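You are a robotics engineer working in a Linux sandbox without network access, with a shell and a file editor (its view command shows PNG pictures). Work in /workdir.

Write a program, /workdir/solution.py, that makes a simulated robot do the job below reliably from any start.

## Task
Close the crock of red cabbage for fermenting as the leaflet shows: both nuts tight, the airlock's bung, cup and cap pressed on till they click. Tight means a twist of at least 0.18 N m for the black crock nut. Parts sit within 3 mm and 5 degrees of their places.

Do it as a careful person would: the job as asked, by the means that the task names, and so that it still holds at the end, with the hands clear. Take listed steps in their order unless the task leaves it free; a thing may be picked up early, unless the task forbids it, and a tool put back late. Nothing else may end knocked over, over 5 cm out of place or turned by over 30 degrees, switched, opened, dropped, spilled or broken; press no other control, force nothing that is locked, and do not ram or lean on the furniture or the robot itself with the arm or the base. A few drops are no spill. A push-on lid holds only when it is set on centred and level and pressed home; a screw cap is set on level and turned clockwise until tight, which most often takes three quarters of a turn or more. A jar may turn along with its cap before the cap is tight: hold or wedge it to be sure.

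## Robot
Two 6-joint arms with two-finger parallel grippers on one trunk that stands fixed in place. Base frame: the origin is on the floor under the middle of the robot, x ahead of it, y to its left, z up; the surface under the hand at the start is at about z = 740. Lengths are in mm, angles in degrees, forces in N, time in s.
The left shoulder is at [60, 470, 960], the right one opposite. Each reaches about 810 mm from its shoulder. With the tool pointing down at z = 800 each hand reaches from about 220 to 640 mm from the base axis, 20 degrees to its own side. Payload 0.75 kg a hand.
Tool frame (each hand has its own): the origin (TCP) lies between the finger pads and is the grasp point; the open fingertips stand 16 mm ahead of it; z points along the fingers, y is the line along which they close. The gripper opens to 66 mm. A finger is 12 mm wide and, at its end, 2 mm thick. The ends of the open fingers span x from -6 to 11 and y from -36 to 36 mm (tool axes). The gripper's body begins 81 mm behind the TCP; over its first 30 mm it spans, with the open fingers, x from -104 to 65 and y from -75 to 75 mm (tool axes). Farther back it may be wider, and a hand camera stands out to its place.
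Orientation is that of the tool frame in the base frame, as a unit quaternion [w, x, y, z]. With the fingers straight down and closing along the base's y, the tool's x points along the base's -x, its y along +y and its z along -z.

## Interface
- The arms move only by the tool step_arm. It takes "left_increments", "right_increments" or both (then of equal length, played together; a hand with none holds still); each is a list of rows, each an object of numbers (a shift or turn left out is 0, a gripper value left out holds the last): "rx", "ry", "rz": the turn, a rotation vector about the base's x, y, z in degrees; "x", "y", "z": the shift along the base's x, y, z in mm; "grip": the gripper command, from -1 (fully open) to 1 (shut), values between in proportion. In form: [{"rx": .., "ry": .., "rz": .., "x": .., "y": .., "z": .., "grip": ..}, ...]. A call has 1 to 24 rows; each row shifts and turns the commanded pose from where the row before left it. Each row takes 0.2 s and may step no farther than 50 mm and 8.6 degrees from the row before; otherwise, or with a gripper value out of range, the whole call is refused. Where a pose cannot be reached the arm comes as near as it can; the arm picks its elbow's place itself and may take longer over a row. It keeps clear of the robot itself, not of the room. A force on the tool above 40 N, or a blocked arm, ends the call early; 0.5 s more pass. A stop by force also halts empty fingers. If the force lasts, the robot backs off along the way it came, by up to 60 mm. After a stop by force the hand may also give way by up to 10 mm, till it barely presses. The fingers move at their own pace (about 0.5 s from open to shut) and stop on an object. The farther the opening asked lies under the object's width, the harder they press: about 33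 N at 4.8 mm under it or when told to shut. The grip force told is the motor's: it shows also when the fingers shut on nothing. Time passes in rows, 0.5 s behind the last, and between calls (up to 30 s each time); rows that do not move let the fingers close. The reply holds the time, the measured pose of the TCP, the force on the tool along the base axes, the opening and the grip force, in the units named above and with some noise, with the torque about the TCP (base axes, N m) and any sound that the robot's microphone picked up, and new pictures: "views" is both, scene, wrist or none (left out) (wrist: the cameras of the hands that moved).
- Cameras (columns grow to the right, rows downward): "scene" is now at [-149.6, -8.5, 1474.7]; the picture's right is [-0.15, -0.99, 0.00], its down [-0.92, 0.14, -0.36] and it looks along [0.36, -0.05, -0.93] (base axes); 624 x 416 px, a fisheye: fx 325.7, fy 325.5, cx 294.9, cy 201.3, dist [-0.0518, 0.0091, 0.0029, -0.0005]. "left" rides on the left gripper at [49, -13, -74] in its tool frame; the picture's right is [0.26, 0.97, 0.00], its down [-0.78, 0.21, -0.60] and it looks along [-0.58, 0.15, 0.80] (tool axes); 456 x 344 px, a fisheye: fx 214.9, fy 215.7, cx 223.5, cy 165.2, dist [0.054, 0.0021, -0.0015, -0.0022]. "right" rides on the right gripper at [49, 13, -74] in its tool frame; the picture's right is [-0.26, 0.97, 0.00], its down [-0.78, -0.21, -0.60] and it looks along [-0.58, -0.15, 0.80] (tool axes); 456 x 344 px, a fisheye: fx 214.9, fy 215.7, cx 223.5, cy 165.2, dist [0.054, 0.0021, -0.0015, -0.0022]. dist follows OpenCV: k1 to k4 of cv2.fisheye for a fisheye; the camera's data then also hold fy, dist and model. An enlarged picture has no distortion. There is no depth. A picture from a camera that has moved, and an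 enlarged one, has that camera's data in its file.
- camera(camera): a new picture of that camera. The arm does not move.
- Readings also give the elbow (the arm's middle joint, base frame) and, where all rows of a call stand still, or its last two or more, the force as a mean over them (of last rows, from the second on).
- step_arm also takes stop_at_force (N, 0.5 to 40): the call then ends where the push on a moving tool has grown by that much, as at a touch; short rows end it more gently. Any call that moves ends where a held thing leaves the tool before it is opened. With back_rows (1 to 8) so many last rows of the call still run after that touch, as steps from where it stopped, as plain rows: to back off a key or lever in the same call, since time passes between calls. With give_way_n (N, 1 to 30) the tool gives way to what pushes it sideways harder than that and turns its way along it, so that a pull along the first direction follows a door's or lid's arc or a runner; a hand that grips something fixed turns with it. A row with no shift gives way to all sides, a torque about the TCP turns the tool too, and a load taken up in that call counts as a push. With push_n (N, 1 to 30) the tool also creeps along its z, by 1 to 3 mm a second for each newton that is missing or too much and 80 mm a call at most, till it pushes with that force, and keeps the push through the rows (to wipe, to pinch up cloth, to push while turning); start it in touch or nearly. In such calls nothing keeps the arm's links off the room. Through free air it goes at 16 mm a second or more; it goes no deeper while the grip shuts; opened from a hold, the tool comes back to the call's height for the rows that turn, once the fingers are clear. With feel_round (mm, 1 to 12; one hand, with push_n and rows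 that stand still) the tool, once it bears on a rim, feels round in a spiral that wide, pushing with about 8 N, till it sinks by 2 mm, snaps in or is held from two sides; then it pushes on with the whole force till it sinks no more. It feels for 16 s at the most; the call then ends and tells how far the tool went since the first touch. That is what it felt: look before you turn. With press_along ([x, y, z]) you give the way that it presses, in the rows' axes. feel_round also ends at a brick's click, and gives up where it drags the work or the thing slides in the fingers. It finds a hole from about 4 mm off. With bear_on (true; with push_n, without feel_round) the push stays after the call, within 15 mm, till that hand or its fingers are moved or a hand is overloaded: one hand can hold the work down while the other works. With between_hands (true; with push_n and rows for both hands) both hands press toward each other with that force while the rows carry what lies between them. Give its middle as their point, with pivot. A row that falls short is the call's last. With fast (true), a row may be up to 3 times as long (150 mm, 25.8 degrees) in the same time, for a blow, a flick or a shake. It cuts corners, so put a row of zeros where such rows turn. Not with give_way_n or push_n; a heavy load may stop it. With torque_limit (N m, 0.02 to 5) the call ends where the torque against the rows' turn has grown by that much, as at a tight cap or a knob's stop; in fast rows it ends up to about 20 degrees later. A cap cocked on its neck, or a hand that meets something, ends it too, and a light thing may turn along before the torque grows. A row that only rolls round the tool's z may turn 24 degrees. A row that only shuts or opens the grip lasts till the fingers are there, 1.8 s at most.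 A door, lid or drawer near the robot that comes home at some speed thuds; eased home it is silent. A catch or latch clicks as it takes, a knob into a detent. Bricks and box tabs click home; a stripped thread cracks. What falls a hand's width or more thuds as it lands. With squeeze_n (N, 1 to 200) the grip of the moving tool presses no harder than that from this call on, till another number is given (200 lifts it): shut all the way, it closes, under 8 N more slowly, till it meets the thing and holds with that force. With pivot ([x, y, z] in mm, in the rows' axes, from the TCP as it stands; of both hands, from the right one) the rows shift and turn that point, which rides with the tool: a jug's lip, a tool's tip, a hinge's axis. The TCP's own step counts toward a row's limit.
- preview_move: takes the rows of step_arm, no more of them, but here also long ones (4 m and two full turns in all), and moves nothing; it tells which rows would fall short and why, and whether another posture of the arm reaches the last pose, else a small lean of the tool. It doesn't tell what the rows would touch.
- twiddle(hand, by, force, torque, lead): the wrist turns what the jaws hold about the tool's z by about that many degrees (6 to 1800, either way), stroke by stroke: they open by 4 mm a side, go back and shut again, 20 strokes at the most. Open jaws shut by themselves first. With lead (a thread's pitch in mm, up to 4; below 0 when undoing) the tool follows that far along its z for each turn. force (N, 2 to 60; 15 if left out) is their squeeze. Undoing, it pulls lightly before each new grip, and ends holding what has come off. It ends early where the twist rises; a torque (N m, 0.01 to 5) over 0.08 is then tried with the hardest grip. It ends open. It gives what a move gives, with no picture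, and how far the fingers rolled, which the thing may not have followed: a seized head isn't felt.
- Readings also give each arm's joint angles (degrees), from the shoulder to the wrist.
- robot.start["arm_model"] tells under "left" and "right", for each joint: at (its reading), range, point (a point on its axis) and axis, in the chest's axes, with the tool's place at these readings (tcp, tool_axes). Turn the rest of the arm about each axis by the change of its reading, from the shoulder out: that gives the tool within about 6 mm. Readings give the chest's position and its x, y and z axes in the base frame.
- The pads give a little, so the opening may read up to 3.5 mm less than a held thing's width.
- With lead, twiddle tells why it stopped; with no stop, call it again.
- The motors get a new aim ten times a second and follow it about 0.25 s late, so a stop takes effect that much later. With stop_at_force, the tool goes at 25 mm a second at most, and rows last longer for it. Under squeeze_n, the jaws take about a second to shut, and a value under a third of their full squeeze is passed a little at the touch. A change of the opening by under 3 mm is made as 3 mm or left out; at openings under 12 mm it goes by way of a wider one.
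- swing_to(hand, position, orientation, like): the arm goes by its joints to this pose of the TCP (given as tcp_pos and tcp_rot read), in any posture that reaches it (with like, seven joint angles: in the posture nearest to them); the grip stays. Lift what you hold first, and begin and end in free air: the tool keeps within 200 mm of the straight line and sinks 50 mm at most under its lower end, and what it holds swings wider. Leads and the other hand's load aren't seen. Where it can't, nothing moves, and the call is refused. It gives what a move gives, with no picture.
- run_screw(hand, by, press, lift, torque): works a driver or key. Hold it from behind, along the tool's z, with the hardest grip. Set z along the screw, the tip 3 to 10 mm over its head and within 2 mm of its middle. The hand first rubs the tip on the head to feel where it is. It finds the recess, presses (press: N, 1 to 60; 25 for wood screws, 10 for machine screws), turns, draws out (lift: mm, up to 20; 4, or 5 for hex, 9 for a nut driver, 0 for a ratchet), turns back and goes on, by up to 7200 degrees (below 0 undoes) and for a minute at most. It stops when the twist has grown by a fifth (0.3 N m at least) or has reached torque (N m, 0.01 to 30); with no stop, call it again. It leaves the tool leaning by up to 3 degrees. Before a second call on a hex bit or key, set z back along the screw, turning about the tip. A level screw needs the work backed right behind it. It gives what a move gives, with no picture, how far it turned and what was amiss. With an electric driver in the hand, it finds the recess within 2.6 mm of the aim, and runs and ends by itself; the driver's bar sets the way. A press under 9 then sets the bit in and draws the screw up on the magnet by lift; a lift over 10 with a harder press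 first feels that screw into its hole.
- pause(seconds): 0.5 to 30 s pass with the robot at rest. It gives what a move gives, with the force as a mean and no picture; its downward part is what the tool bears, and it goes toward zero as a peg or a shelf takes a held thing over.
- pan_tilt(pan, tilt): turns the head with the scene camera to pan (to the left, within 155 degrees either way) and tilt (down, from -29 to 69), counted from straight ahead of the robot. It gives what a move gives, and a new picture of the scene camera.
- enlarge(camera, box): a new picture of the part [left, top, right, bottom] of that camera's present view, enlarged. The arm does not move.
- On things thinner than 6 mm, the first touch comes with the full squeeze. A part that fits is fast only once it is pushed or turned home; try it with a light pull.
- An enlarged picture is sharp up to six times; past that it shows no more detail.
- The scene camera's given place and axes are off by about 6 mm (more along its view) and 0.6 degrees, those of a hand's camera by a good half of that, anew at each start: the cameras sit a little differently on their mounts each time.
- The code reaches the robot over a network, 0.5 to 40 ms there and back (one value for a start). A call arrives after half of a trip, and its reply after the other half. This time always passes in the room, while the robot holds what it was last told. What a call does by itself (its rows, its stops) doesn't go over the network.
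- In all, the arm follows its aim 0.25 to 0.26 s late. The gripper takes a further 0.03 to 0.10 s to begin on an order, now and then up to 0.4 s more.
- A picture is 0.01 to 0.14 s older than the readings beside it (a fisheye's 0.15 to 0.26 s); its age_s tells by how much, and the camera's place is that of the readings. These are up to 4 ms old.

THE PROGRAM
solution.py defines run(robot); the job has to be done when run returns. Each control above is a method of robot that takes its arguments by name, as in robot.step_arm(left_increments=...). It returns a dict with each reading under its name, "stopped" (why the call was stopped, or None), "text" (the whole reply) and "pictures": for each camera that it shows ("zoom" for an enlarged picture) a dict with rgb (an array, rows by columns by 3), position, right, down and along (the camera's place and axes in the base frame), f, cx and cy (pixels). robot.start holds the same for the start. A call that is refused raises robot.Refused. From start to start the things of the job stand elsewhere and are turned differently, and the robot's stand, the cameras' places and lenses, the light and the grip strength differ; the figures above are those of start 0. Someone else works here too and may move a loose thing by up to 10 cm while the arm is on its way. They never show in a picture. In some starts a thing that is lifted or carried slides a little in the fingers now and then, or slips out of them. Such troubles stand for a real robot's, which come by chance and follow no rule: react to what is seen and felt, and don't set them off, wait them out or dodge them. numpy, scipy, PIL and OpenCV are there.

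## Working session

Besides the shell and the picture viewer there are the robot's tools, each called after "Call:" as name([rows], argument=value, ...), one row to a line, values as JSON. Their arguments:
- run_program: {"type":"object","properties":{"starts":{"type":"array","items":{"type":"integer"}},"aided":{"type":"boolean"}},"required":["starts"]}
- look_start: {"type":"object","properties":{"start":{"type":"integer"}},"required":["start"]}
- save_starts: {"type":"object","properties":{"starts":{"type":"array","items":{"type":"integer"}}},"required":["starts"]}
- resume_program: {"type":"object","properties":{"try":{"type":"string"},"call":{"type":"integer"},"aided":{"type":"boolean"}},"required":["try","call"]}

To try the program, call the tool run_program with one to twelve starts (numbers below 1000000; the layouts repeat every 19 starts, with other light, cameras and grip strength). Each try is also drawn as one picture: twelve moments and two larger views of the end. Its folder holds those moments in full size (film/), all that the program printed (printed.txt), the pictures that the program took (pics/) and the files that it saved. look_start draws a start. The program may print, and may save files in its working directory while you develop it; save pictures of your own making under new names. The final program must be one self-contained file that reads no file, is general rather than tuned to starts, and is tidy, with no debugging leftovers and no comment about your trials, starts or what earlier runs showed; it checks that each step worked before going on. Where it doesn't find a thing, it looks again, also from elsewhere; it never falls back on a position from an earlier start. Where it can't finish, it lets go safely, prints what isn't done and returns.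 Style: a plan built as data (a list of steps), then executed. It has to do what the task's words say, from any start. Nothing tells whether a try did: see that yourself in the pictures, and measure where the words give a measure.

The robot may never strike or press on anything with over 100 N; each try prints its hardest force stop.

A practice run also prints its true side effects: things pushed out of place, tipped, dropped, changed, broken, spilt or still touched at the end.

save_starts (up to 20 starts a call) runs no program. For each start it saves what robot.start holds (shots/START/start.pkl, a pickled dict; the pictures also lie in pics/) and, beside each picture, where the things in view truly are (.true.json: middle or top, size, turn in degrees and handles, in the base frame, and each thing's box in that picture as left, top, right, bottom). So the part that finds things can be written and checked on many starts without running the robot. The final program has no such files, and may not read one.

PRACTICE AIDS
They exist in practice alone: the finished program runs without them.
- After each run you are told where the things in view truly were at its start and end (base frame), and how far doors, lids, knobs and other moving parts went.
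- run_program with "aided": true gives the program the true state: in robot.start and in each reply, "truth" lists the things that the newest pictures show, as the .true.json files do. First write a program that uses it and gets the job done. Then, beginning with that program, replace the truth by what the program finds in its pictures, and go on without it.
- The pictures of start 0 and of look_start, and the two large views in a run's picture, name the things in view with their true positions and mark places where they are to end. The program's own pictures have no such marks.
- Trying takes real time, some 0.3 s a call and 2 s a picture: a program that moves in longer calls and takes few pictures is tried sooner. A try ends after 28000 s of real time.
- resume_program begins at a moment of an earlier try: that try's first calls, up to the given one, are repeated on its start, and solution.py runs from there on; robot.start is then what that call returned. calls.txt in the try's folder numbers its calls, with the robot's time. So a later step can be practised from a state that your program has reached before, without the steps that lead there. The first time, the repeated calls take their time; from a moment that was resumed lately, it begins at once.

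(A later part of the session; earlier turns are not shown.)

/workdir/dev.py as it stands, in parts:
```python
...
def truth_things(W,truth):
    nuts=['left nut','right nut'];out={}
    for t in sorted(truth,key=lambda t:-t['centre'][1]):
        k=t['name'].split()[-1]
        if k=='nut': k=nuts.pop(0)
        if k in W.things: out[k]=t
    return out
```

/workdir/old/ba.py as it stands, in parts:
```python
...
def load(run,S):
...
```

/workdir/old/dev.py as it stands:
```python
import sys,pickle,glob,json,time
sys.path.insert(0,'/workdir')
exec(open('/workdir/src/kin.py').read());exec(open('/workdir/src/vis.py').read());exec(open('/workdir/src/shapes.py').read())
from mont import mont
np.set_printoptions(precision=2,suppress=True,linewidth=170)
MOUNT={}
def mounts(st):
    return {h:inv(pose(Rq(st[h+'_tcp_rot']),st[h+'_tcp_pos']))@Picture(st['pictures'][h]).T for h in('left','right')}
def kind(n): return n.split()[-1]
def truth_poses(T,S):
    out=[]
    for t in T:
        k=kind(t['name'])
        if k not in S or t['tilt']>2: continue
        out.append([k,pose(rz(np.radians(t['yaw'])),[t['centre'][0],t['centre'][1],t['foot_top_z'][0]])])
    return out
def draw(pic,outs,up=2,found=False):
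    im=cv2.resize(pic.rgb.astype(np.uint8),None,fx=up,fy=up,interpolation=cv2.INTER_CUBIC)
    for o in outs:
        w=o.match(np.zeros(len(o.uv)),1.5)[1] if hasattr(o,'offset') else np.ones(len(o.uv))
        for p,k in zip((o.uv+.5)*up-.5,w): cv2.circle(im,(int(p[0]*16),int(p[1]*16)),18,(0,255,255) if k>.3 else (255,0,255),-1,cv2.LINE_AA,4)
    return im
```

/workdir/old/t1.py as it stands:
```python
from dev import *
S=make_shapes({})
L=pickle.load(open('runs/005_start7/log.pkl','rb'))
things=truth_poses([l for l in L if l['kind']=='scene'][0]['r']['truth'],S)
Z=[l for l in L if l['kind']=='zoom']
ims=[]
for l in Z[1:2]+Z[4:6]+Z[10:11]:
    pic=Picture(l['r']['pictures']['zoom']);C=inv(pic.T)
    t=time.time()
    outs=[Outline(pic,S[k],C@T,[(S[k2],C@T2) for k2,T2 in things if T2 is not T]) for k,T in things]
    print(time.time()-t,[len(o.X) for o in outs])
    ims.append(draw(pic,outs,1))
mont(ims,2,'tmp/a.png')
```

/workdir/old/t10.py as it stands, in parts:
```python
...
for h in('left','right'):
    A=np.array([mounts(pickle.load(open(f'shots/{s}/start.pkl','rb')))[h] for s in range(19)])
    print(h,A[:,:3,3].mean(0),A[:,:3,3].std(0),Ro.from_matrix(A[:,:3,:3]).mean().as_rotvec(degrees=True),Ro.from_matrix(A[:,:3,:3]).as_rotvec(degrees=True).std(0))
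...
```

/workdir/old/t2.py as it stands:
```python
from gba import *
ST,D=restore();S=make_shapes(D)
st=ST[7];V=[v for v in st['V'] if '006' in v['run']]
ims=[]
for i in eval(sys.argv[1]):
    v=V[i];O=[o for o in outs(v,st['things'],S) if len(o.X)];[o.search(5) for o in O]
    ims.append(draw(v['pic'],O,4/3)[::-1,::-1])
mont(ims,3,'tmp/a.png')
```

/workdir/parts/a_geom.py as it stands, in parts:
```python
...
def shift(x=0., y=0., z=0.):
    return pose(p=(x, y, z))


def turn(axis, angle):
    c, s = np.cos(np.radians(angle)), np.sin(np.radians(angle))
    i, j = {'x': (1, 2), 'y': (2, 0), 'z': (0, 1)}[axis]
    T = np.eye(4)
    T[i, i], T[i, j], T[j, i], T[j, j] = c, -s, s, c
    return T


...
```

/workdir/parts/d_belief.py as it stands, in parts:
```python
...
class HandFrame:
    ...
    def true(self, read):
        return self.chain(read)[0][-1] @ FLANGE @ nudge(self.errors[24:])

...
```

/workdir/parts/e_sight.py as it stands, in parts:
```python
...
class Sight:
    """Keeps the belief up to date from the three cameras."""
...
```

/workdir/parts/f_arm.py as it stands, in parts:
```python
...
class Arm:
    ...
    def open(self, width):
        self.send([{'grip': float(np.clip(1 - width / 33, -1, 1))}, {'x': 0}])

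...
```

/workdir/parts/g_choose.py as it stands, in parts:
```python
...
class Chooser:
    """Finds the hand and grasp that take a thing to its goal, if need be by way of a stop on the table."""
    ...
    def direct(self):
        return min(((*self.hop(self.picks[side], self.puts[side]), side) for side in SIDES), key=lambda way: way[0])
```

```bash
cd /workdir && cat parts/e_sight.py parts/f_arm.py
```

```text
# ---------------------------------------------------------------- Looking

GOOD_FIT = 0.42
COLOUR_SPREAD = np.array([0.35, 0.12, 0.11])


class Sight:
    """Keeps the belief up to date from the three cameras."""

    def __init__(self, robot):
        self.robot, self.belief, self.lenses = robot, Belief(), robot.start['pictures']
        self.hands, self.cameras, self.mounts, self.widths = {}, {}, {}, {}
        for side in SIDES:
            self.hands[side] = hand = HandFrame(self.belief, side, tool_pose(robot.start, side))
            self.mounts[side] = inv(hand.read) @ camera_pose(self.lenses[side])
            self.cameras[side] = Frame(self.belief, self.mounts[side], (2.5, 2.5, 4.5, 0.3, 0.3, 0.3), hand)
            self.widths[side] = robot.start[side + '_gripper_width']
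        self.cameras['scene'] = Frame(self.belief, camera_pose(self.lenses['scene']), (4, 4, 8, 0.5, 0.5, 0.5))
        self.things = {name: Thing(self.belief, name, kind) for label, kind in KINDS.items()
                       for name in (('left nut', 'right nut') if label == 'nut' else (label,))}
        self.table = None

    def known(self, *but):
        return [thing for thing in self.things.values() if thing.known and thing not in but]

    def picture(self, camera, X, margin=6):
        """An enlarged picture round the points X, or None if they are out of view."""
        lens, X = self.lenses[camera], carry(inv(self.cameras[camera].T), X)
        size = np.array(np.shape(lens['rgb'])[1::-1])
        X = X[X[:, 2] > 0.5 * norm(X, axis=1)]
        if not len(X):
            return None
        uv = fisheye_pixel(lens, X)
        half = np.maximum(np.ptp(uv, axis=0) / 2 + margin, size[0] / 11)
        middle = (uv.min(0) + uv.max(0)) / 2
        low, high = np.maximum(middle - half, 0), np.minimum(middle + half, size)
        if (high - low).min() < 30:
            return None
        pic = Picture(self.robot.enlarge(camera=camera, box=[int(v) for v in (*low, *high)])['pictures']['zoom'])
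        if camera in SIDES:
            self.hands[camera].take_reading(pic.T @ inv(self.mounts[camera]))
        return pic

    def in_the_way(self, camera, thing, T):
        """The shapes, with their poses in the camera, that may hide the thing at T."""
        back = inv(self.cameras[camera].T)
        bodies = [(other.kind.shape, back @ other.T, other.middle, other.radius) for other in self.known(thing)]
        for side, hand in self.hands.items():
            bodies.append((fingers(self.widths[side] - 0.5), back @ hand.T, (0, 0, -35), 90))
            if side != camera:
                bodies.append((HAND_BODY, back @ hand.T, (0, 0, -130), 130))
                bodies.append(([FOREARM], back @ hand.chain(hand.read)[0][2], (150, 0, 0), 160))
        at = carry(back @ T, thing.middle)

        def width(X, radius):
            return np.degrees(np.arcsin(radius / norm(X))) if norm(X) > radius else 180
        return [(shape, where) for shape, where, middle, radius in bodies for X in [carry(where, middle)]
                if angle(X, at) < width(X, radius) + width(at, thing.radius + 15)]

    def blur_of(self, where, size):
        """The covariance of what one picture gets wrong about a shape, however many edge points it has."""
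        eye = inv(where)[:3, 3]
        S = np.diag([0.1 ** 2 + (norm(eye) / 3000) ** 2] * 3 + [0.1 ** 2 + (8 / size) ** 2] * 3)
        S[:3, :3] += np.outer(eye, eye) * (0.002 + 0.1 / size) ** 2
        return S

    def observe(self, pic, camera, thing, doubt=None):
        """Fits the thing in the picture, and believes a good fit. With a doubt, it may have moved by that much."""
        where, H = thing.seen_from(self.cameras[camera])
        S = H @ self.belief.P @ H.T + self.blur_of(where, thing.radius)
        others = self.in_the_way(camera, thing, thing.T)
        fit = fit_shape(pic, thing.kind.shape, where, S, others)
        if doubt is not None and fit.quality < 0.8:
            wider = fit_shape(pic, thing.kind.shape, where, S + thing.doubt(doubt), others)
            if wider.quality > max(fit.quality + 0.08, GOOD_FIT):
                fit, S = wider, S + thing.doubt(doubt)
                thing.loosen(doubt)
        if fit.quality > GOOD_FIT:
            self.belief.correct(H, S, fit.nudge, fit.info)
        return fit

    def look(self, camera, *things, doubt=None, margin=6):
        """One picture of these things; tells of each whether it is where it is believed."""
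        X = np.concatenate([carry(thing.T, thing.cloud[::5]) for thing in things])
        pic = self.picture(camera, X, margin)
        return [pic is not None and self.observe(pic, camera, thing, doubt).quality > GOOD_FIT for thing in things]

    def see_fingers(self, side):
        """Learns from the fingertips how the hand's camera sits on its mount."""
        camera, width = self.cameras[side], self.widths[side]
        tips = carry(self.hands[side].T, list(product((-12, 18), (-width / 2 - 14, width / 2 + 14), (-8, 16))))
        pic, where = self.picture(side, tips), inv(camera.local)
        H = np.zeros((6, len(self.belief.P)))
        H[:, camera.index] = -passed_on(where)
        S = H @ self.belief.P @ H.T + np.diag([0.15] * 6) ** 2
        fit = fit_shape(pic, fingers(width), where, S)
        if fit.quality > GOOD_FIT:
            self.belief.correct(H, S, fit.nudge, fit.info)
        return fit.quality > GOOD_FIT

    def overview(self):
        """A picture of all that the arms reach, and its colours against the table's. It also finds the table."""
        pic = self.picture('scene', list(product((230, 800), (-560, 560), (TABLE,))))
        rgb = cv2.GaussianBlur(pic.rgb, (0, 0), 1)
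        green = cv2.morphologyEx(np.uint8(rgb[..., 1] > 1.04 * rgb[..., ::2].max(-1) + 2), cv2.MORPH_OPEN,
                                 np.ones((5, 5)))
        count, labels, stats, _ = cv2.connectedComponentsWithStats(green)
        if count < 2:
            raise Trouble('the table is not in view')
        top = labels == 1 + stats[1:, cv2.CC_STAT_AREA].argmax()
        if self.table is None:
            corners = self.on_plane(pic, cv2.convexHull(np.argwhere(top)[:, ::-1].astype(np.int32))[:, 0], TABLE)
            self.table = cv2.boxPoints(cv2.minAreaRect(corners[:, :2].astype(np.float32)))
        log = np.log(rgb + 12)
        log -= np.median(log[top], 0)
        return pic, np.stack([log.mean(-1), log[..., 0] - log[..., 1], log[..., 2] - log[..., 1]], -1)

    def on_plane(self, pic, uv, z):
        T = self.cameras['scene'].T
        rays = np.c_[(uv - pic.c) / pic.f, np.ones(len(uv))] @ T[:3, :3].T
        return T[:3, 3] + rays * (z - T[2, 3]) / rays[:, 2:]

    def inside_table(self, xy):
        """How far a point lies inside the table's edge."""
        return cv2.pointPolygonTest(self.table, (float(xy[0]), float(xy[1])), True)

    def spots(self, pic, colours, thing):
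        """Up to three places where the overview shows a patch of the thing's colour and size."""
        colour, inner, outer, height = thing.kind.mark
        cell = max(2.5, outer / 16)
        grid = np.stack(np.meshgrid(np.arange(150, 950, cell), np.arange(-750, 750, cell), [TABLE + height]), -1)[:, :, 0]
        alike = np.exp(-0.5 * (((colours - colour) / COLOUR_SPREAD) ** 2).sum(-1)).astype(np.float32)
        camera = self.cameras['scene'].T
        plan = pic.sample(pic.pixel(carry(inv(camera), grid)), alike)
        half = int((1.6 * outer + 4) / cell)
        r = np.hypot(*np.mgrid[-half:half + 1, -half:half + 1]) * cell
        patch = (r >= inner) & (r <= outer)
        round_it = ((r > 1.2 * outer + 2) & (r < 1.6 * outer + 4)) | (r < inner - 18)
        score = cv2.filter2D(plan, -1, patch / patch.sum() - 0.8 * round_it / round_it.sum())
        peaks = (score == cv2.dilate(score, np.ones((half, half)))) & (score > 0.1)
        twins = [other for other in self.known(thing) if norm((np.array(other.kind.mark[0]) - colour) / COLOUR_SPREAD) < 2]
        found = []
        for value, X in sorted(zip(score[peaks], grid[peaks]), key=lambda peak: -peak[0]):
            behind = self.on_plane(pic, pic.pixel(carry(inv(camera), [X])), TABLE + 1)
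            taken = any(body.hides(carry(inv(other.T), behind), carry(inv(other.T), camera[:3, 3]))[0]
                        for other in twins for body in other.kind.shape if body.look is not None)
            if self.inside_table(X) > -20 and not taken and not any(norm(other.centre - X) < 16 for other in twins):
                found.append((value, X))
        return [(value, X) for value, X in found[:3] if value > 0.55 * found[0][0]]

    def find(self, thing, pic, colours):
        """Looks for the thing all over the table, in every way that it may lie."""
        kind, camera, tried = thing.kind, self.cameras['scene'], []
        thing.known = False
        for value, X in self.spots(pic, colours, thing):
            zoom = self.picture('scene', np.r_[circle(8), [[0, 0, 0.7], [0, 0, -0.7]]] * (thing.radius + 12) + X)
            for tilt in kind.rests if zoom else ():
                lying = 0 < tilt < 180
                for yaw in range(0, 360 if lying else kind.period or 1, 30 if kind.period != 360 else 90):
                    T, leans = thing.resting(X, tilt, yaw), thing.name == 'cup'
                    sigma = np.r_[[4 + thing.radius / 10] * 2, 3 if leans else 0.2, [6 if leans else 0.2] * 2,
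                                  14 if lying or kind.period else 0.1]
                    thing.put(T, sigma)
                    where, H = thing.seen_from(camera)
                    S = H @ self.belief.P @ H.T + self.blur_of(where, thing.radius)
                    fit = fit_shape(zoom, kind.shape, where, S, self.in_the_way('scene', thing, T))
                    tried.append((fit.quality + 0.3 * value - 0.03 * (tilt > 0), T, sigma, H, S, fit, zoom))
        if tried:
            _, T, sigma, H, S, fit, zoom = max(tried, key=lambda entry: entry[0])
            if fit.quality > GOOD_FIT:
                thing.put(T, sigma)
                self.belief.correct(H, S, fit.nudge, fit.info)
                thing.known = True
        return thing.known


def tool_pose(reply, side):
    return pose(Rotation.from_quat(np.roll(reply[side + '_tcp_rot'], -1)).as_matrix(), reply[side + '_tcp_pos'])


# ---------------------------------------------------------------- Keeping clear

class Hand:
    """The hand's bulk at an opening, with what it holds. All but the fingertips keep a wider berth."""

    def __init__(self, width, held=None):
        self.blocks = fingers(width) + HAND_BODY
        berth = [0, 2, 6] * 2 + [8] * len(HAND_BODY)
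        if held is not None:
            low, high = held.cloud.min(0), held.cloud.max(0)
            self.blocks.append(Block(carry(held.local, list(product(*zip(low, high))))))
            berth.append(0)
        self.planes = np.concatenate([block.planes - [0, 0, 0, gap] for block, gap in zip(self.blocks, berth)])
        self.firsts = np.cumsum([0] + [len(block.planes) for block in self.blocks[:-1]])
        self.corners = np.concatenate([block.v for block in self.blocks])
        self.berth = np.repeat(berth, 8)

    def room(self, T, cloud):
        """The least gap to the table, the robot's deck and the points of the cloud."""
        corners = carry(T, self.corners)
        gap = (np.minimum(corners[:, 2] - TABLE, ROBOT_DECK.distance(corners) - 6) - self.berth).min()
        X = carry(inv(T), cloud[((cloud > corners.min(0) - 40) & (cloud < corners.max(0) + 40)).all(1)])
        if len(X):
            gap = min(gap, np.maximum.reduceat(self.planes[:, :3] @ X.T + self.planes[:, 3:], self.firsts).min())
        return gap


def cloud_of(things):
    return np.concatenate([carry(thing.T, thing.cloud) for thing in things] + [np.zeros((0, 3))])


# ---------------------------------------------------------------- Moving an arm

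class Arm:
    """Moves one hand to true poses. Its aim leads each joint by what that joint's friction swallows."""
    FRICTION = np.array([0.15, 1.05, 0.3, 0.15, 0.2, 0.15])
    SOFTNESS = np.array([1.4, 0.8, 0.3, 4.5, 1.6, 5.5])
    REACH = 588

    def __init__(self, robot, sight, side):
        self.robot, self.sight, self.side, self.frame = robot, sight, side, sight.hands[side]
        self.aim, self.lead, self.held = self.q, np.zeros(6), None
        self.reply, self.sounds = robot.start, []

    @property
    def q(self):
        return joints(self.side, self.frame.read)

    @property
    def T(self):
        return self.frame.T

    @property
    def width(self):
        return self.sight.widths[self.side]

    def joints_for(self, T):
        return joints(self.side, self.frame.reading_for(T))

    def take(self, reply):
        for side, hand in self.sight.hands.items():
            hand.take_reading(tool_pose(reply, side))
            self.sight.widths[side] = reply[side + '_gripper_width']
        self.reply = reply
        self.sounds += [str(value) for key, value in reply.items() if 'sound' in key]
        return reply

    def send(self, rows, **options):
        for first in range(0, len(rows), 24):
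            self.take(self.robot.step_arm(**{self.side + '_increments': rows[first:first + 24]}, **options))
            if self.reply['stopped']:
                break
        return self.reply['stopped']

    def follow(self, path, wrench=None, rest=1, **options):
        """Runs through these joint angles. With a wrench (N, N m) the hand is in touch, and bears on with it."""
        load = np.zeros(6) if wrench is None else self.SOFTNESS * self.torques(wrench)
        aims, last = [self.aim], self.q
        for q in path:
            moves = np.abs(q - last) > 0.05
            self.lead = np.where(moves, self.FRICTION * np.sign(q - last), self.lead)
            if len(aims) == 1:
                aims.append(last + self.lead + load)
            aims.append(q + self.lead + load)
            last = np.where(moves, q, last)
        poses, rows = [forward(self.side, aim) for aim in aims], []
        for A, B in zip(poses, poses[1:]):
            d = difference(A, B)
            count = int(max(norm(d[:3]) / (40 if wrench is None else 12), norm(d[3:]) / 8)) + 1
            rows += [dict(zip(('x', 'y', 'z', 'rx', 'ry', 'rz'), map(float, d / count)))] * count
        stopped = self.send(rows + [{'x': 0}] * rest, **options)
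        self.aim = aims[-1]
        if wrench is None or stopped:
            self.lead = np.clip(self.aim - self.q, -self.FRICTION, self.FRICTION)
            self.aim = self.q + self.lead
        if stopped:
            raise Trouble('the %s arm was stopped: %s' % (self.side, stopped))

    def torques(self, wrench):
        J = rates(links(self.side, self.q), self.frame.read[:3, 3])
        return (np.degrees(J[:3]) / 1000).T @ wrench[:3] + J[3:].T @ wrench[3:]

    def line(self, A, B, pace):
        d = difference(A, B)
        count = int(max(norm(d[:3]) / pace, norm(d[3:]) / 5)) + 1
        return [self.joints_for(between(A, B, (k + 1) / count)) for k in range(count)]

    def move(self, T, tolerance=3, pace=12):
        """Goes straight to T, and corrects until it is there."""
        for _ in range(6):
            self.follow(self.line(self.T, T, pace))
            miss = difference(self.T, T)
            if norm(miss[:3] * [1, 1, 0.6]) < tolerance and norm(miss[3:]) < tolerance:
                break
        return miss

    def rise(self, height, tolerance=8):
        self.move(self.within_reach(shift(z=height) @ self.T), tolerance, 8)

    def within_reach(self, T):
        wrist = T[:3, 3] - 200 * T[:3, 2] - shoulder(self.side)
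        excess = max(0, norm(wrist[:2]) - np.sqrt(max(self.REACH ** 2 - wrist[2] ** 2, 0)))
        return shift(*-excess * unit(wrist[:2])) @ T

    def travel(self, T, tolerance=6):
        """Goes up, across and down to T, as low as is clear of all things."""
        hand, cloud = Hand(self.width, self.held), cloud_of(self.sight.known(self.held))
        need = min(25, hand.room(self.T, cloud) + 4, hand.room(T, cloud) + 4)
        for height in range(760, 1200, 30):
            A, B = [self.within_reach(shift(z=max(0, height - P[2, 3])) @ P) for P in (self.T, T)]
            qa, qb = self.joints_for(A), self.joints_for(B)
            count = int(max(np.abs(qb - qa).max() / 4, norm(B[:3, 3] - A[:3, 3]) / 22)) + 1
            across = qa + (qb - qa) * (0.5 - 0.5 * np.cos(np.linspace(0, np.pi, count + 1)[1:, None]))
            if all(hand.room(self.frame.true(forward(self.side, q)), cloud) > max(need, 12) for q in across):
                break
        self.follow(self.line(self.T, A, 15) + list(across) + self.line(B, T, 15), rest=2)
        miss = difference(self.T, T)
        if norm(miss[:3]) > tolerance:
            miss = self.move(T, tolerance)
        if norm(miss[:3]) > 20:
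            raise Trouble('the %s hand falls short by %.0f mm' % (self.side, norm(miss[:3])))

    def open(self, width):
        self.send([{'grip': float(np.clip(1 - width / 33, -1, 1))}, {'x': 0}])

    def shut(self, squeeze=200):
        self.send([{'grip': 1}] + [{'x': 0}] * 3, squeeze_n=squeeze)

    def park(self):
        T = shift(270, 490 * SIDES[self.side], 1070) @ pointing(0, 10)
        if norm(difference(self.T, T)[:3]) > 40:
            self.travel(T, 20)
```

```bash
cd /workdir && cat parts/g_choose.py dev.py sub.py mont.py t2.py
```

```text
# ---------------------------------------------------------------- Choosing arm and grasp

LEANS = np.arange(-75, 76, 7.5)
YAWS = np.arange(0, 360, 15)
OPEN = 66


def grasps(grip):
    """The hand's poses on a thing, by height, lean and yaw."""
    pad = shift(-2.8, 0, grip.depth - 16)
    holds = [[shift(0, side * grip.offset, height) @ pointing(0, lean) @ pad for lean in LEANS]
             for height in grip.heights for side in ((1, -1) if grip.offset else (0,))]
    return np.array([turn('z', yaw) for yaw in YAWS]) @ np.array(holds)[:, :, None]


def level_yaw(T):
    """A round thing's pose, turned about its axis so that its y axis is level."""
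    return T @ turn('z', heading(T[2, :2]))


def posture_costs(side, poses, lift):
    """How awkward it is to come down on each of these poses from `lift` above."""
    flat = poses.reshape(-1, 4, 4)
    low, high = joints(side, flat), joints(side, shift(z=lift) @ flat)
    return (strain(low) + 0.5 * strain(high) + (low[:, 3] / 120) ** 2 + (low[:, 5] / 200) ** 2).reshape(poses.shape[:-2])


def room_costs(poses, costs, hand, cloud):
    """Adds how tight it is at each pose; those far worse than the best aren't tried."""
    costs = costs.copy()
    for k in map(tuple, np.argwhere(np.isfinite(costs))):
        gap = hand.room(poses[k], cloud)
        if gap > 0.3:
            gap = min(gap, hand.room(shift(z=35) @ poses[k], cloud))
        costs[k] += 4 / (gap + 0.5) if gap > 0.3 else np.inf
    return costs


def opening(grip):
    return min(OPEN, grip.width + 14)


class Chooser:
    """Finds the hand and grasp that take a thing to its goal, if need be by way of a stop on the table."""

    def __init__(self, sight, thing, goal, lift, upright=1.):
        self.sight, self.thing, self.grasps = sight, thing, grasps(thing.kind.grip)
        self.cloud = cloud_of(sight.known(thing))
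        self.start = thing.T if thing.kind.period else level_yaw(thing.T)
        self.picks = {side: self.costs(side, self.start, 50) for side in SIDES}
        leaning = upright * (LEANS[:, None] / 40) ** 2
        self.puts = {side: self.costs(side, goal, lift) + leaning for side in SIDES}

    def costs(self, side, T, lift, careful=True):
        poses = T @ self.grasps
        costs = posture_costs(side, poses, lift) + 0.3 * np.arange(len(poses))[:, None, None] * (not self.thing.kind.grip.offset)
        costs += 6 * poses[..., 2, 1] ** 2 * (abs(T[2, 2]) < 0.7)
        if not careful:
            return costs
        return room_costs(poses, costs, Hand(opening(self.thing.kind.grip)), np.r_[self.cloud, carry(T, self.thing.cloud)])

    def hop(self, pick, put):
        """The least cost of a pick and a put with the same hold, and that grasp."""
        if self.thing.kind.period:
            total = pick + np.minimum(put, np.roll(put, len(YAWS) // 2, -1))
        else:
            total = pick + put.min(-1, keepdims=True)
        best = np.unravel_index(total.argmin(), total.shape)
        return total[best], self.grasps[best]

    def direct(self):
        return min(((*self.hop(self.picks[side], self.puts[side]), side) for side in SIDES), key=lambda way: way[0])


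import sys,pickle,glob,json,time
sys.path.insert(0,'/workdir')
exec(''.join(open(f).read() for f in sorted(glob.glob('/workdir/parts/*.py'))))
from mont import mont
np.set_printoptions(precision=2,suppress=True,linewidth=170)
def draw(pic,fits,up=1):
    im=cv2.resize(pic.rgb.astype(np.uint8),None,fx=up,fy=up,interpolation=cv2.INTER_CUBIC)
    for f,where in fits:
        o=f.outline
        if o is None: continue
        w=o.match(where,1.5)[1]
        for p,k in zip((pic.pixel(carry(where,o.X))+.5)*up-.5,w): cv2.circle(im,(int(p[0]*16),int(p[1]*16)),16,(0,255,255) if k>.3 else (255,0,255),-1,cv2.LINE_AA,4)
    return im
def truth_things(W,truth):
    nuts=['left nut','right nut'];out={}
    for t in sorted(truth,key=lambda t:-t['centre'][1]):
        k=t['name'].split()[-1]
        if k=='nut': k=nuts.pop(0)
        if k in W.things: out[k]=t
    return out
def sub(f,*pairs):
    f='/workdir/parts/'+f+'.py' if '/' not in f else f
    s=open(f).read()
    for a,b in pairs:
        assert s.count(a)==1,(f,s.count(a),a); s=s.replace(a,b)
    open(f,'w').write(s)
def cut(f,start,end,new):
    f='/workdir/parts/'+f+'.py' if '/' not in f else f
    s=open(f).read();assert s.count(start)==1,(s.count(start),start);i=s.index(start);j=s.index(end,i+1) if end else len(s)
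    open(f,'w').write(s[:i]+new+s[j:])
import sys
from PIL import Image, ImageDraw
def mont(files,cols,out,size=None):
    ims=[Image.open(f).convert('RGB') if isinstance(f,str) else Image.fromarray(f) for f in files]
    if size: ims=[im.resize((size,int(size*im.height/im.width)),Image.LANCZOS) for im in ims]
    w=max(i.width for i in ims);h=max(i.height for i in ims)
    W=Image.new('RGB',(w*cols,h*((len(ims)+cols-1)//cols)))
    for k,im in enumerate(ims):
        W.paste(im,(w*(k%cols),h*(k//cols)))
        if isinstance(files[k],str): ImageDraw.Draw(W).text((w*(k%cols)+3,h*(k//cols)+3),files[k].split('/')[-1][:-4],fill=(255,0,255))
    W.save(out)
if __name__=='__main__':
    mont(sys.argv[4:],int(sys.argv[2]),sys.argv[1],int(sys.argv[3]) or None)
from dev import *
class Fake:
    def __init__(s,L): s.start=L[0];s.L=L;s.n=0
    def enlarge(s,camera,box):
        s.n+=1
        if box[2]-box[0]>300: return s.L[3]
        lens=s.L[2]['pictures']['scene'];B=np.array(box,float).reshape(2,2);uv=np.array(list(product(*B.T)))
        d=(uv-[lens['cx'],lens['cy']])/lens['f'];r=norm(d,axis=1,keepdims=True);th=r*(1+.0518*r*r);xy=d/r*np.tan(th)
        mid=(xy.min(0)+xy.max(0))/2;half=np.ptp(xy,axis=0).max()/2;f=312/half;c=312-mid*f
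        g=(np.stack(np.meshgrid(np.arange(624),np.arange(624)),-1)+.5-c)/f;out=None
        for k in(3,4,5):
            p=Picture(s.L[k]['pictures']['zoom']);u=g*p.f+p.c;im=p.sample(u)
            out=im if out is None else np.where(p.shows(u)[...,None],im,out)
        return {'pictures':{'zoom':{**s.L[3]['pictures']['zoom'],'rgb':out,'f':f,'cx':c[0],'cy':c[1]}}}
ims=[]
for f in sorted(glob.glob('runs/010_*/log.pkl')):
    L=pickle.load(open(f,'rb'));R=Fake(L);W=Sight(R);W.cameras['scene'].local=camera_pose(L[2]['pictures']['scene'])
    for h in SIDES: W.hands[h].take_reading(tool_pose(L[1],h))
    TT=truth_things(W,L[2]['truth']);t0=time.time();pic,col=W.overview();out=[]
    for k,th in W.things.items():
        sp=W.spots(pic,col,th);ok=W.find(th,pic,col)
        out.append(f"{k[:3]}:{len(sp)},{sp[0][0] if sp else 0:.1f},"+('NO' if not ok else f"{min(norm(th.centre-t['centre']) for n,t in TT.items() if n[-3:]==k[-3:]):.0f}" if k in TT else '?')+(f"/{th.tilt:.0f}" if th.tilt>2 else ''))
    print(f[-11:-8],R.n,round(time.time()-t0),' '.join(out),TT['cup']['tilt'])
    F=[(Fit(0,0,0,Outline(pic,th.kind.shape,inv(W.cameras['scene'].T)@th.T,W.in_the_way('scene',th,th.T))),inv(W.cameras['scene'].T)@th.T) for th in W.known()]
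    for f,_ in F: f.outline.search(4)
    ims.append(draw(pic,F,1.5)[250:720,50:850])
mont(ims[2:8],2,'tmp/a.png');print(W.table)
```

View /workdir/start0/pics/000_scene.png

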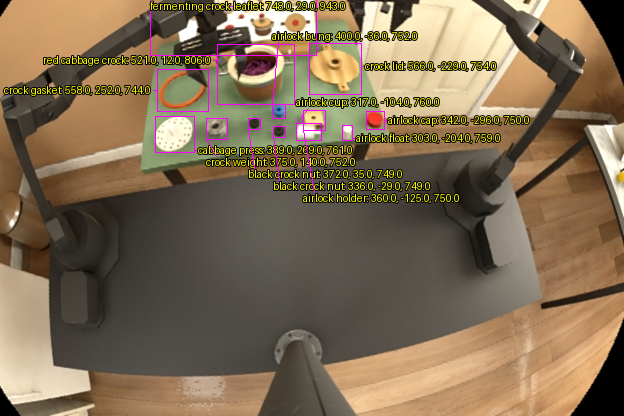

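```bash
cd /workdir && cat src/e6.py t1.py src/e5.py; ls runs runs/010_start0* tmp | head -100; cat shots/0/pics/*scene.true.json | head -c 3000
```

```text
import pickle
def run(robot):
    T={h:pose(Rotation.from_quat(np.roll(robot.start[h+'_tcp_rot'],-1)).as_matrix(),robot.start[h+'_tcp_pos']) for h in SIDES}
    rows={h+'_increments':[dict(zip(('x','y','z','rx','ry','rz'),map(float,difference(T[h],shift(270,490*s,1070)@pointing(0,10))/14)))]*14+[{'x':0}]*3 for h,s in SIDES.items()}
    L=[robot.start,robot.step_arm(**rows),robot.pan_tilt(pan=0,tilt=48)]
    for b in([135,41,455,361],[175,110,315,250],[275,110,415,250]): L.append(robot.enlarge(camera='scene',box=b))
    pickle.dump(L,open('log.pkl','wb'))
from dev import *
class Fake: pass
KINDS['leaflet']=KINDS['leaflet']._replace(shape=[box((-210,210),(0,1),(0,297),WHITE)])
ims=[]
for s in(0,7):
    L=pickle.load(open(f'runs/005_start{s}/log.pkl','rb'));R=Fake();R.start=L[0]['r'];W=Sight(R)
    sc=[l for l in L if l['kind']=='scene'][0]['r'];W.cameras['scene'].local=camera_pose(sc['pictures']['scene'])
    TT=truth_things(W,sc['truth'])
    for k,t in TT.items():
        if t['tilt']>2 and k!='leaflet': continue
        th=W.things[k];th.known=True;th.put(shift(*t['centre'][:2],t['foot_top_z'][0])@turn('z',t['yaw']),(.5,.5,.2,.2,.2,4 if th.kind.period else .1))
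    t={0:([748,29],-91),7:([746,16],-92)}[s];B=shift(*t[0],740)@turn('z',t[1]);lf=W.things['leaflet'];lf.known=True;lf.put(B@shift(0,-72,75)@turn('x',-30),(20,10,10,1,6,1))
    n=0
    for l in L:
        if l['kind']=='move':
            for h in SIDES: W.hands[h].take_reading(tool_pose(l['r'],h))
        if l['kind']!='zoom': continue
        c=l['cam'];pic=Picture(l['r']['pictures']['zoom']);n+=1
        if c in SIDES: W.hands[c].take_reading(pic.T@inv(W.mounts[c]))
        for th in sorted(W.known(),key=lambda t:-t.radius*(t.name!='leaflet')): f=W.observe(pic,c,th)
        if n in(1,16,52): ims.append(draw(pic,[(f,inv(W.cameras[c].T)@th.T)]));print(f.quality)
    print(carry(inv(B)@lf.T,[[0,0,0],[0,0,297]]))
    pic=Picture([l for l in L if l['kind']=='zoom'][0]['r']['pictures']['zoom']);C=W.cameras['scene'].T
    for uv,z in(([187,221],740),([410,222],740),([300,457],833),([35,407],740),([553,406],740),([115,151],740)):
        d=C[:3,:3]@np.r_[(np.array(uv)-pic.c)/pic.f,1];X=C[:3,3]+d*(z-C[2,3])/d[2];print(X,carry(inv(B),X))
mont(ims,3,'tmp/a.png',500)
import pickle
def run(robot):
    LOG=[];H=('left','right')
    cmd={h:[np.array(robot.start[h+'_tcp_pos']),Rq(robot.start[h+'_tcp_rot'])] for h in H}
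    def log(kind,r,**k):
        LOG.append(dict(kind=kind,cmd={h:list(c) for h,c in cmd.items()},r={a:b for a,b in r.items() if a not in('pictures','truth')},**k))
    def go(T,hold=0,tag='',n=None,**k):
        rows={}
        D={h:np.r_[T[h][0]-cmd[h][0],Ro.from_matrix(T[h][1]@cmd[h][1].T).as_rotvec(degrees=True)] for h in T}
        n=n or max(max(1,int(np.ceil(max(np.linalg.norm(d[:3])/30,np.linalg.norm(d[3:])/7)))) for d in D.values())
        r=robot.step_arm(**{h+'_increments':[dict(zip(('x','y','z','rx','ry','rz'),map(float,D[h]/n)))]*n+[{'x':0}]*hold for h in T},**k)
        for h in T: cmd[h]=list(T[h])
        log('move',r,tag=tag)
        if r['stopped']: print(r['stopped'])
    log('start',robot.start)
    T0={'left':(np.array([480,150,1000.]),tool(-37,25)),'right':(np.array([400,-200,950.]),tool(38,0))}
    go(T0)
    for i in range(25): log('pause',robot.pause(seconds=.5))
    for i in range(25): go({'left':T0['left']},tag='still')
    for i in range(40): go({h:(T0[h][0]-[0,0,i+1.],T0[h][1]) for h in H},tag='down')
    for i in range(20): go({h:(T0[h][0]-[0,0,i+41.],T0[h][1]) for h in H},tag='downh',hold=3)
    for i in range(10): log('pause',robot.pause(seconds=3))
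    pickle.dump(LOG,open('log.pkl','wb'))
runs:
002_start0
003_start0
004_start0
005_start0
005_start7
006_start0
006_start7
007_start0
007_start7
008_start0
008_start12
008_start7
009_start0
010_start21
010_start22
010_start23
010_start24
010_start27
010_start28
010_start29
010_start32
010_start33
010_start34

tmp:
a.png
b.png
c0.png
c7.png
cal0.pkl
cal7.pkl
gba.pkl
k0left.pkl
k0right.pkl
k7left.pkl
k7right.pkl
views.pkl
{"time_s": 0.0, "things": [{"name": "red cabbage crock", "centre": [521.0, 12.0, 806.0], "size": [212.0, 156.0, 133.0], "yaw": -88.0, "tilt": 0, "foot_top_z": [740.0, 873.0], "box": [217, 44, 294, 104]}, {"name": "cabbage press", "centre": [389.0, 269.0, 761.0], "size": [116.0, 116.0, 42.0], "yaw": 71.0, "tilt": 0, "foot_top_z": [740.0, 782.0], "box": [155, 116, 194, 152]}, {"name": "crock weight", "centre": [375.0, 140.0, 752.0], "size": [54.0, 54.0, 24.0], "yaw": 174.0, "tilt": 0, "foot_top_z": [740.0, 764.0], "box": [206, 118, 227, 139]}, {"name": "crock gasket", "centre": [558.0, 252.0, 744.0], "size": [154.0, 154.0, 9.0], "yaw": -90.0, "tilt": 0, "foot_top_z": [740.0, 749.0], "box": [157, 69, 208, 111]}, {"name": "crock lid", "centre": [566.0, -229.0, 754.0], "size": [220.0, 156.0, 28.0], "yaw": 4.0, "tilt": 0, "foot_top_z": [740.0, 768.0], "box": [309, 43, 361, 94]}, {"name": "airlock float", "centre": [303.0, -204.0, 759.0], "size": [22.0, 22.0, 38.0], "yaw": 47.0, "tilt": 0, "foot_top_z": [740.0, 778.0], "box": [342, 125, 352, 140]}, {"name": "black crock nut", "centre": [372.0, 35.0, 749.0], "size": [30.0, 30.0, 18.0], "yaw": -126.0, "tilt": 0, "foot_top_z": [740.0, 758.0], "box": [248, 118, 260, 129]}, {"name": "black crock nut", "centre": [336.0, -29.0, 749.0], "size": [30.0, 30.0, 18.0], "yaw": 49.0, "tilt": 0, "foot_top_z": [740.0, 758.0],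 "box": [273, 126, 285, 137]}, {"name": "airlock bung", "centre": [400.0, -36.0, 752.0], "size": [34.0, 34.0, 24.0], "yaw": 125.0, "tilt": 0, "foot_top_z": [740.0, 764.0], "box": [272, 104, 285, 118]}, {"name": "airlock cup", "centre": [317.0, -104.0, 760.0], "size": [44.0, 44.0, 62.0], "yaw": -44.0, "tilt": 85, "foot_top_z": [733.0, 787.0], "box": [296, 123, 321, 140]}, {"name": "airlock cap", "centre": [342.0, -296.0, 750.0], "size": [46.0, 46.0, 21.0], "yaw": 82.0, "tilt": 0, "foot_top_z": [740.0, 761.0], "box": [366, 111, 384, 129]}, {"name": "airlock holder", "centre": [360.0, -125.0, 750.0], "size": [48.0, 48.0, 21.0], "yaw": -90.0, "tilt": 0, "foot_top_z": [740.0, 761.0], "box": [303, 110, 325, 130]}, {"name": "fermenting crock leaflet", "centre": [748.0, 29.0, 943.0], "size": [420.0, 193.0, 265.0], "yaw": -91.0, "tilt": 0, "foot_top_z": [810.0, 1075.0], "box": [150, -54, 316, 55]}]}ls: cannot access 'runs/010_start0*': No such file or directory
```

```bash
cd /workdir && cat > t3.py <<'EOF'
from dev import *
class Fake: pass
SEATS=[('press',0,55,70),('weight',0,60,65),('gasket',0,103,25),('lid',0,109,40),('left nut',1,119,25),('right nut',-1,119,25),('bung',0,124,30),('cup',0,132,30),('float',0,153,55),('cap',0,186,25)]
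def world(s):
    R=Fake();R.start=pickle.load(open(f'shots/{s}/start.pkl','rb'));W=Sight(R)
    TT=truth_things(W,json.load(open(glob.glob(f'shots/{s}/pics/*scene.true.json')[0]))['things'])
    for k,t in TT.items():
        th=W.things[k];th.known=True
        if k=='leaflet': th.put(shift(*t['centre'][:2],740)@turn('z',t['yaw']),[1]*6)
        elif t['tilt']>20: th.put(shift(*t['centre'])@turn('z',t['yaw'])@turn('y',t['tilt'])@shift(*-th.middle),[1]*6)
        else: th.put(shift(*t['centre'][:2],t['foot_top_z'][0])@turn('z',t['yaw']),[1]*6)
    W.table=np.float32([[280,-400],[800,-400],[800,400],[280,400]])
    return W,TT
if __name__=='__main__':
  for s in range(19):
    W,TT=world(s);out=[];t0=time.time()
    C=W.things['crock'].T
    if C[1,0]<0: C=C@turn('z',180)
    for k,side,z,lift in SEATS:
        th=W.things[k];goal=C@shift(side*STUD,0,z)
        if not th.known: out.append(k+' ?');continue
        ch=Chooser(W,th,goal,lift);c,G,h=ch.direct()
        out.append(f"{k[:3]} {h[0]}{c:.1f}/{np.degrees(np.arcsin(-G[2,0])):.0f}")
        th.put(goal,[1]*6)
    print(s,round(time.time()-t0),' '.join(out),TT['cup']['tilt'],TT['cup']['yaw'],TT['cup']['centre'])
EOF
python3 t3.py
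```

```text
0 9 pre l2.2/23 wei linf/-75 gas l4.0/15 lid r4.1/30 lef l1.5/15 rig r1.6/15 bun l3.7/30 cup r3.6/45 flo linf/-75 cap r3.4/-38 85 -44.0 [317.0, -104.0, 760.0]
1 8 pre l2.0/23 wei linf/-75 gas l3.7/0 lid r5.0/45 lef l1.4/7 rig r1.8/23 bun l3.4/23 cup r4.5/53 flo linf/-75 cap r4.3/38 85 -102.0 [336.0, -210.0, 760.0]
2 7 pre l1.3/7 wei l2.5/7 gas l3.5/0 lid linf/-75 lef l1.3/0 rig l2.3/23 bun l5.7/45 cup linf/-75 flo linf/-75 cap l3.1/38 85 4.0 [431.0, -35.0, 760.0]
3 11 pre l1.5/7 wei l2.4/0 gas l3.5/0 lid r5.2/-45 lef l1.2/0 rig r1.8/23 bun l3.3/15 cup r5.6/-68 flo linf/-75 cap r3.8/38 85 141.0 [282.0, -151.0, 760.0]
4 8 pre l2.0/23 wei linf/-75 gas l3.7/0 lid linf/-75 lef l2.0/23 rig r2.7/30 bun r6.2/53 cup l2.0/30 flo linf/-75 cap linf/-75 0 -80.0 [415.0, -88.0, 776.0]
5 7 pre linf/-75 wei linf/-75 gas l5.3/30 lid r3.4/23 lef l2.0/23 rig r1.5/15 bun r3.5/23 cup linf/-75 flo linf/-75 cap r2.8/23 96 -120.0 [329.0, -192.0, 764.0]
6 11 pre l1.3/0 wei l2.1/0 gas l3.5/0 lid r5.3/38 lef l1.8/-15 rig r1.8/15 bun l3.3/15 cup l2.1/30 flo linf/-75 cap r4.1/38 0 -67.0 [315.0, -145.0, 776.0]
7 9 pre l2.2/23 wei linf/-75 gas l3.9/7 lid r4.5/30 lef l1.5/7 rig l4.2/45 bun l3.7/23 cup l2.5/38 flo linf/-75 cap r3.7/38 0 -90.0 [383.0, -134.0, 776.0]
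8 9 pre l1.3/7 wei l2.5/0 gas l3.5/0 lid linf/-75 lef l1.4/-7 rig l2.3/23 bun l4.0/30 cup l4.6/-60 flo linf/-75 cap linf/-75 96 -175.0 [315.0, -18.0, 764.0]
9 10 pre l1.2/-7 wei l2.1/0 gas l3.5/0 lid l5.6/-45 lef l1.3/0 rig l1.3/7 bun l3.4/15 cup l5.3/-60 flo linf/-75 cap l2.7/30 85 120.0 [298.0, 217.0, 760.0]
10 7 pre l1.6/15 wei linf/-75 gas l3.5/0 lid r5.0/45 lef l1.2/0 rig l3.2/-38 bun l3.4/15 cup linf/-75 flo linf/-75 cap r4.4/45 102 -138.0 [301.0, -119.0, 761.0]
11 8 pre l6.6/30 wei linf/-75 gas l4.7/23 lid r3.8/23 lef l1.9/15 rig r1.4/7 bun r3.9/23 cup r2.4/30 flo linf/-75 cap r3.0/-38 0 -76.0 [373.0, -147.0, 776.0]
12 6 pre linf/-75 wei linf/-75 gas l5.9/-38 lid r5.3/-45 lef l2.3/30 rig r1.9/15 bun r4.4/30 cup r2.8/38 flo linf/-75 cap r3.5/38 0 -85.0 [404.0, -162.0, 776.0]
13 12 pre l1.1/0 wei l2.0/0 gas l3.5/0 lid r6.3/53 lef l1.3/-7 rig l2.0/15 bun l3.4/15 cup l1.3/0 flo linf/-75 cap l2.9/30 0 -91.0 [324.0, 11.0, 776.0]
14 11 pre l1.2/-7 wei l2.0/0 gas l3.5/0 lid l5.7/-45 lef l1.7/-15 rig l1.7/7 bun l3.2/-7 cup l1.3/0 flo linf/-75 cap l2.1/23 4 -152.0 [284.0, -6.0, 775.0]
15 9 pre l1.7/15 wei linf/-75 gas l3.6/0 lid r4.4/30 lef l1.8/15 rig r1.9/23 bun l3.4/23 cup r4.5/53 flo linf/-75 cap r3.8/-38 85 45.0 [343.0, -166.0, 760.0]
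16 10 pre l1.5/7 wei l2.8/7 gas l3.5/0 lid r4.5/30 lef l1.3/0 rig r1.5/15 bun l3.9/30 cup r3.7/-45 flo linf/-75 cap r3.7/38 85 -84.0 [311.0, 98.0, 760.0]
17 11 pre l1.2/0 wei l2.0/0 gas l3.5/0 lid r5.0/45 lef l1.3/0 rig r1.8/23 bun l3.2/7 cup l1.7/15 flo linf/-75 cap r4.2/45 0 -70.0 [308.0, -94.0, 776.0]
18 8 pre l2.6/23 wei linf/-75 gas l4.0/15 lid r4.0/30 lef l1.5/7 rig r1.6/15 bun l3.8/30 cup r4.8/-60 flo linf/-75 cap r3.3/-38 85 -143.0 [318.0, -56.0, 760.0]
```

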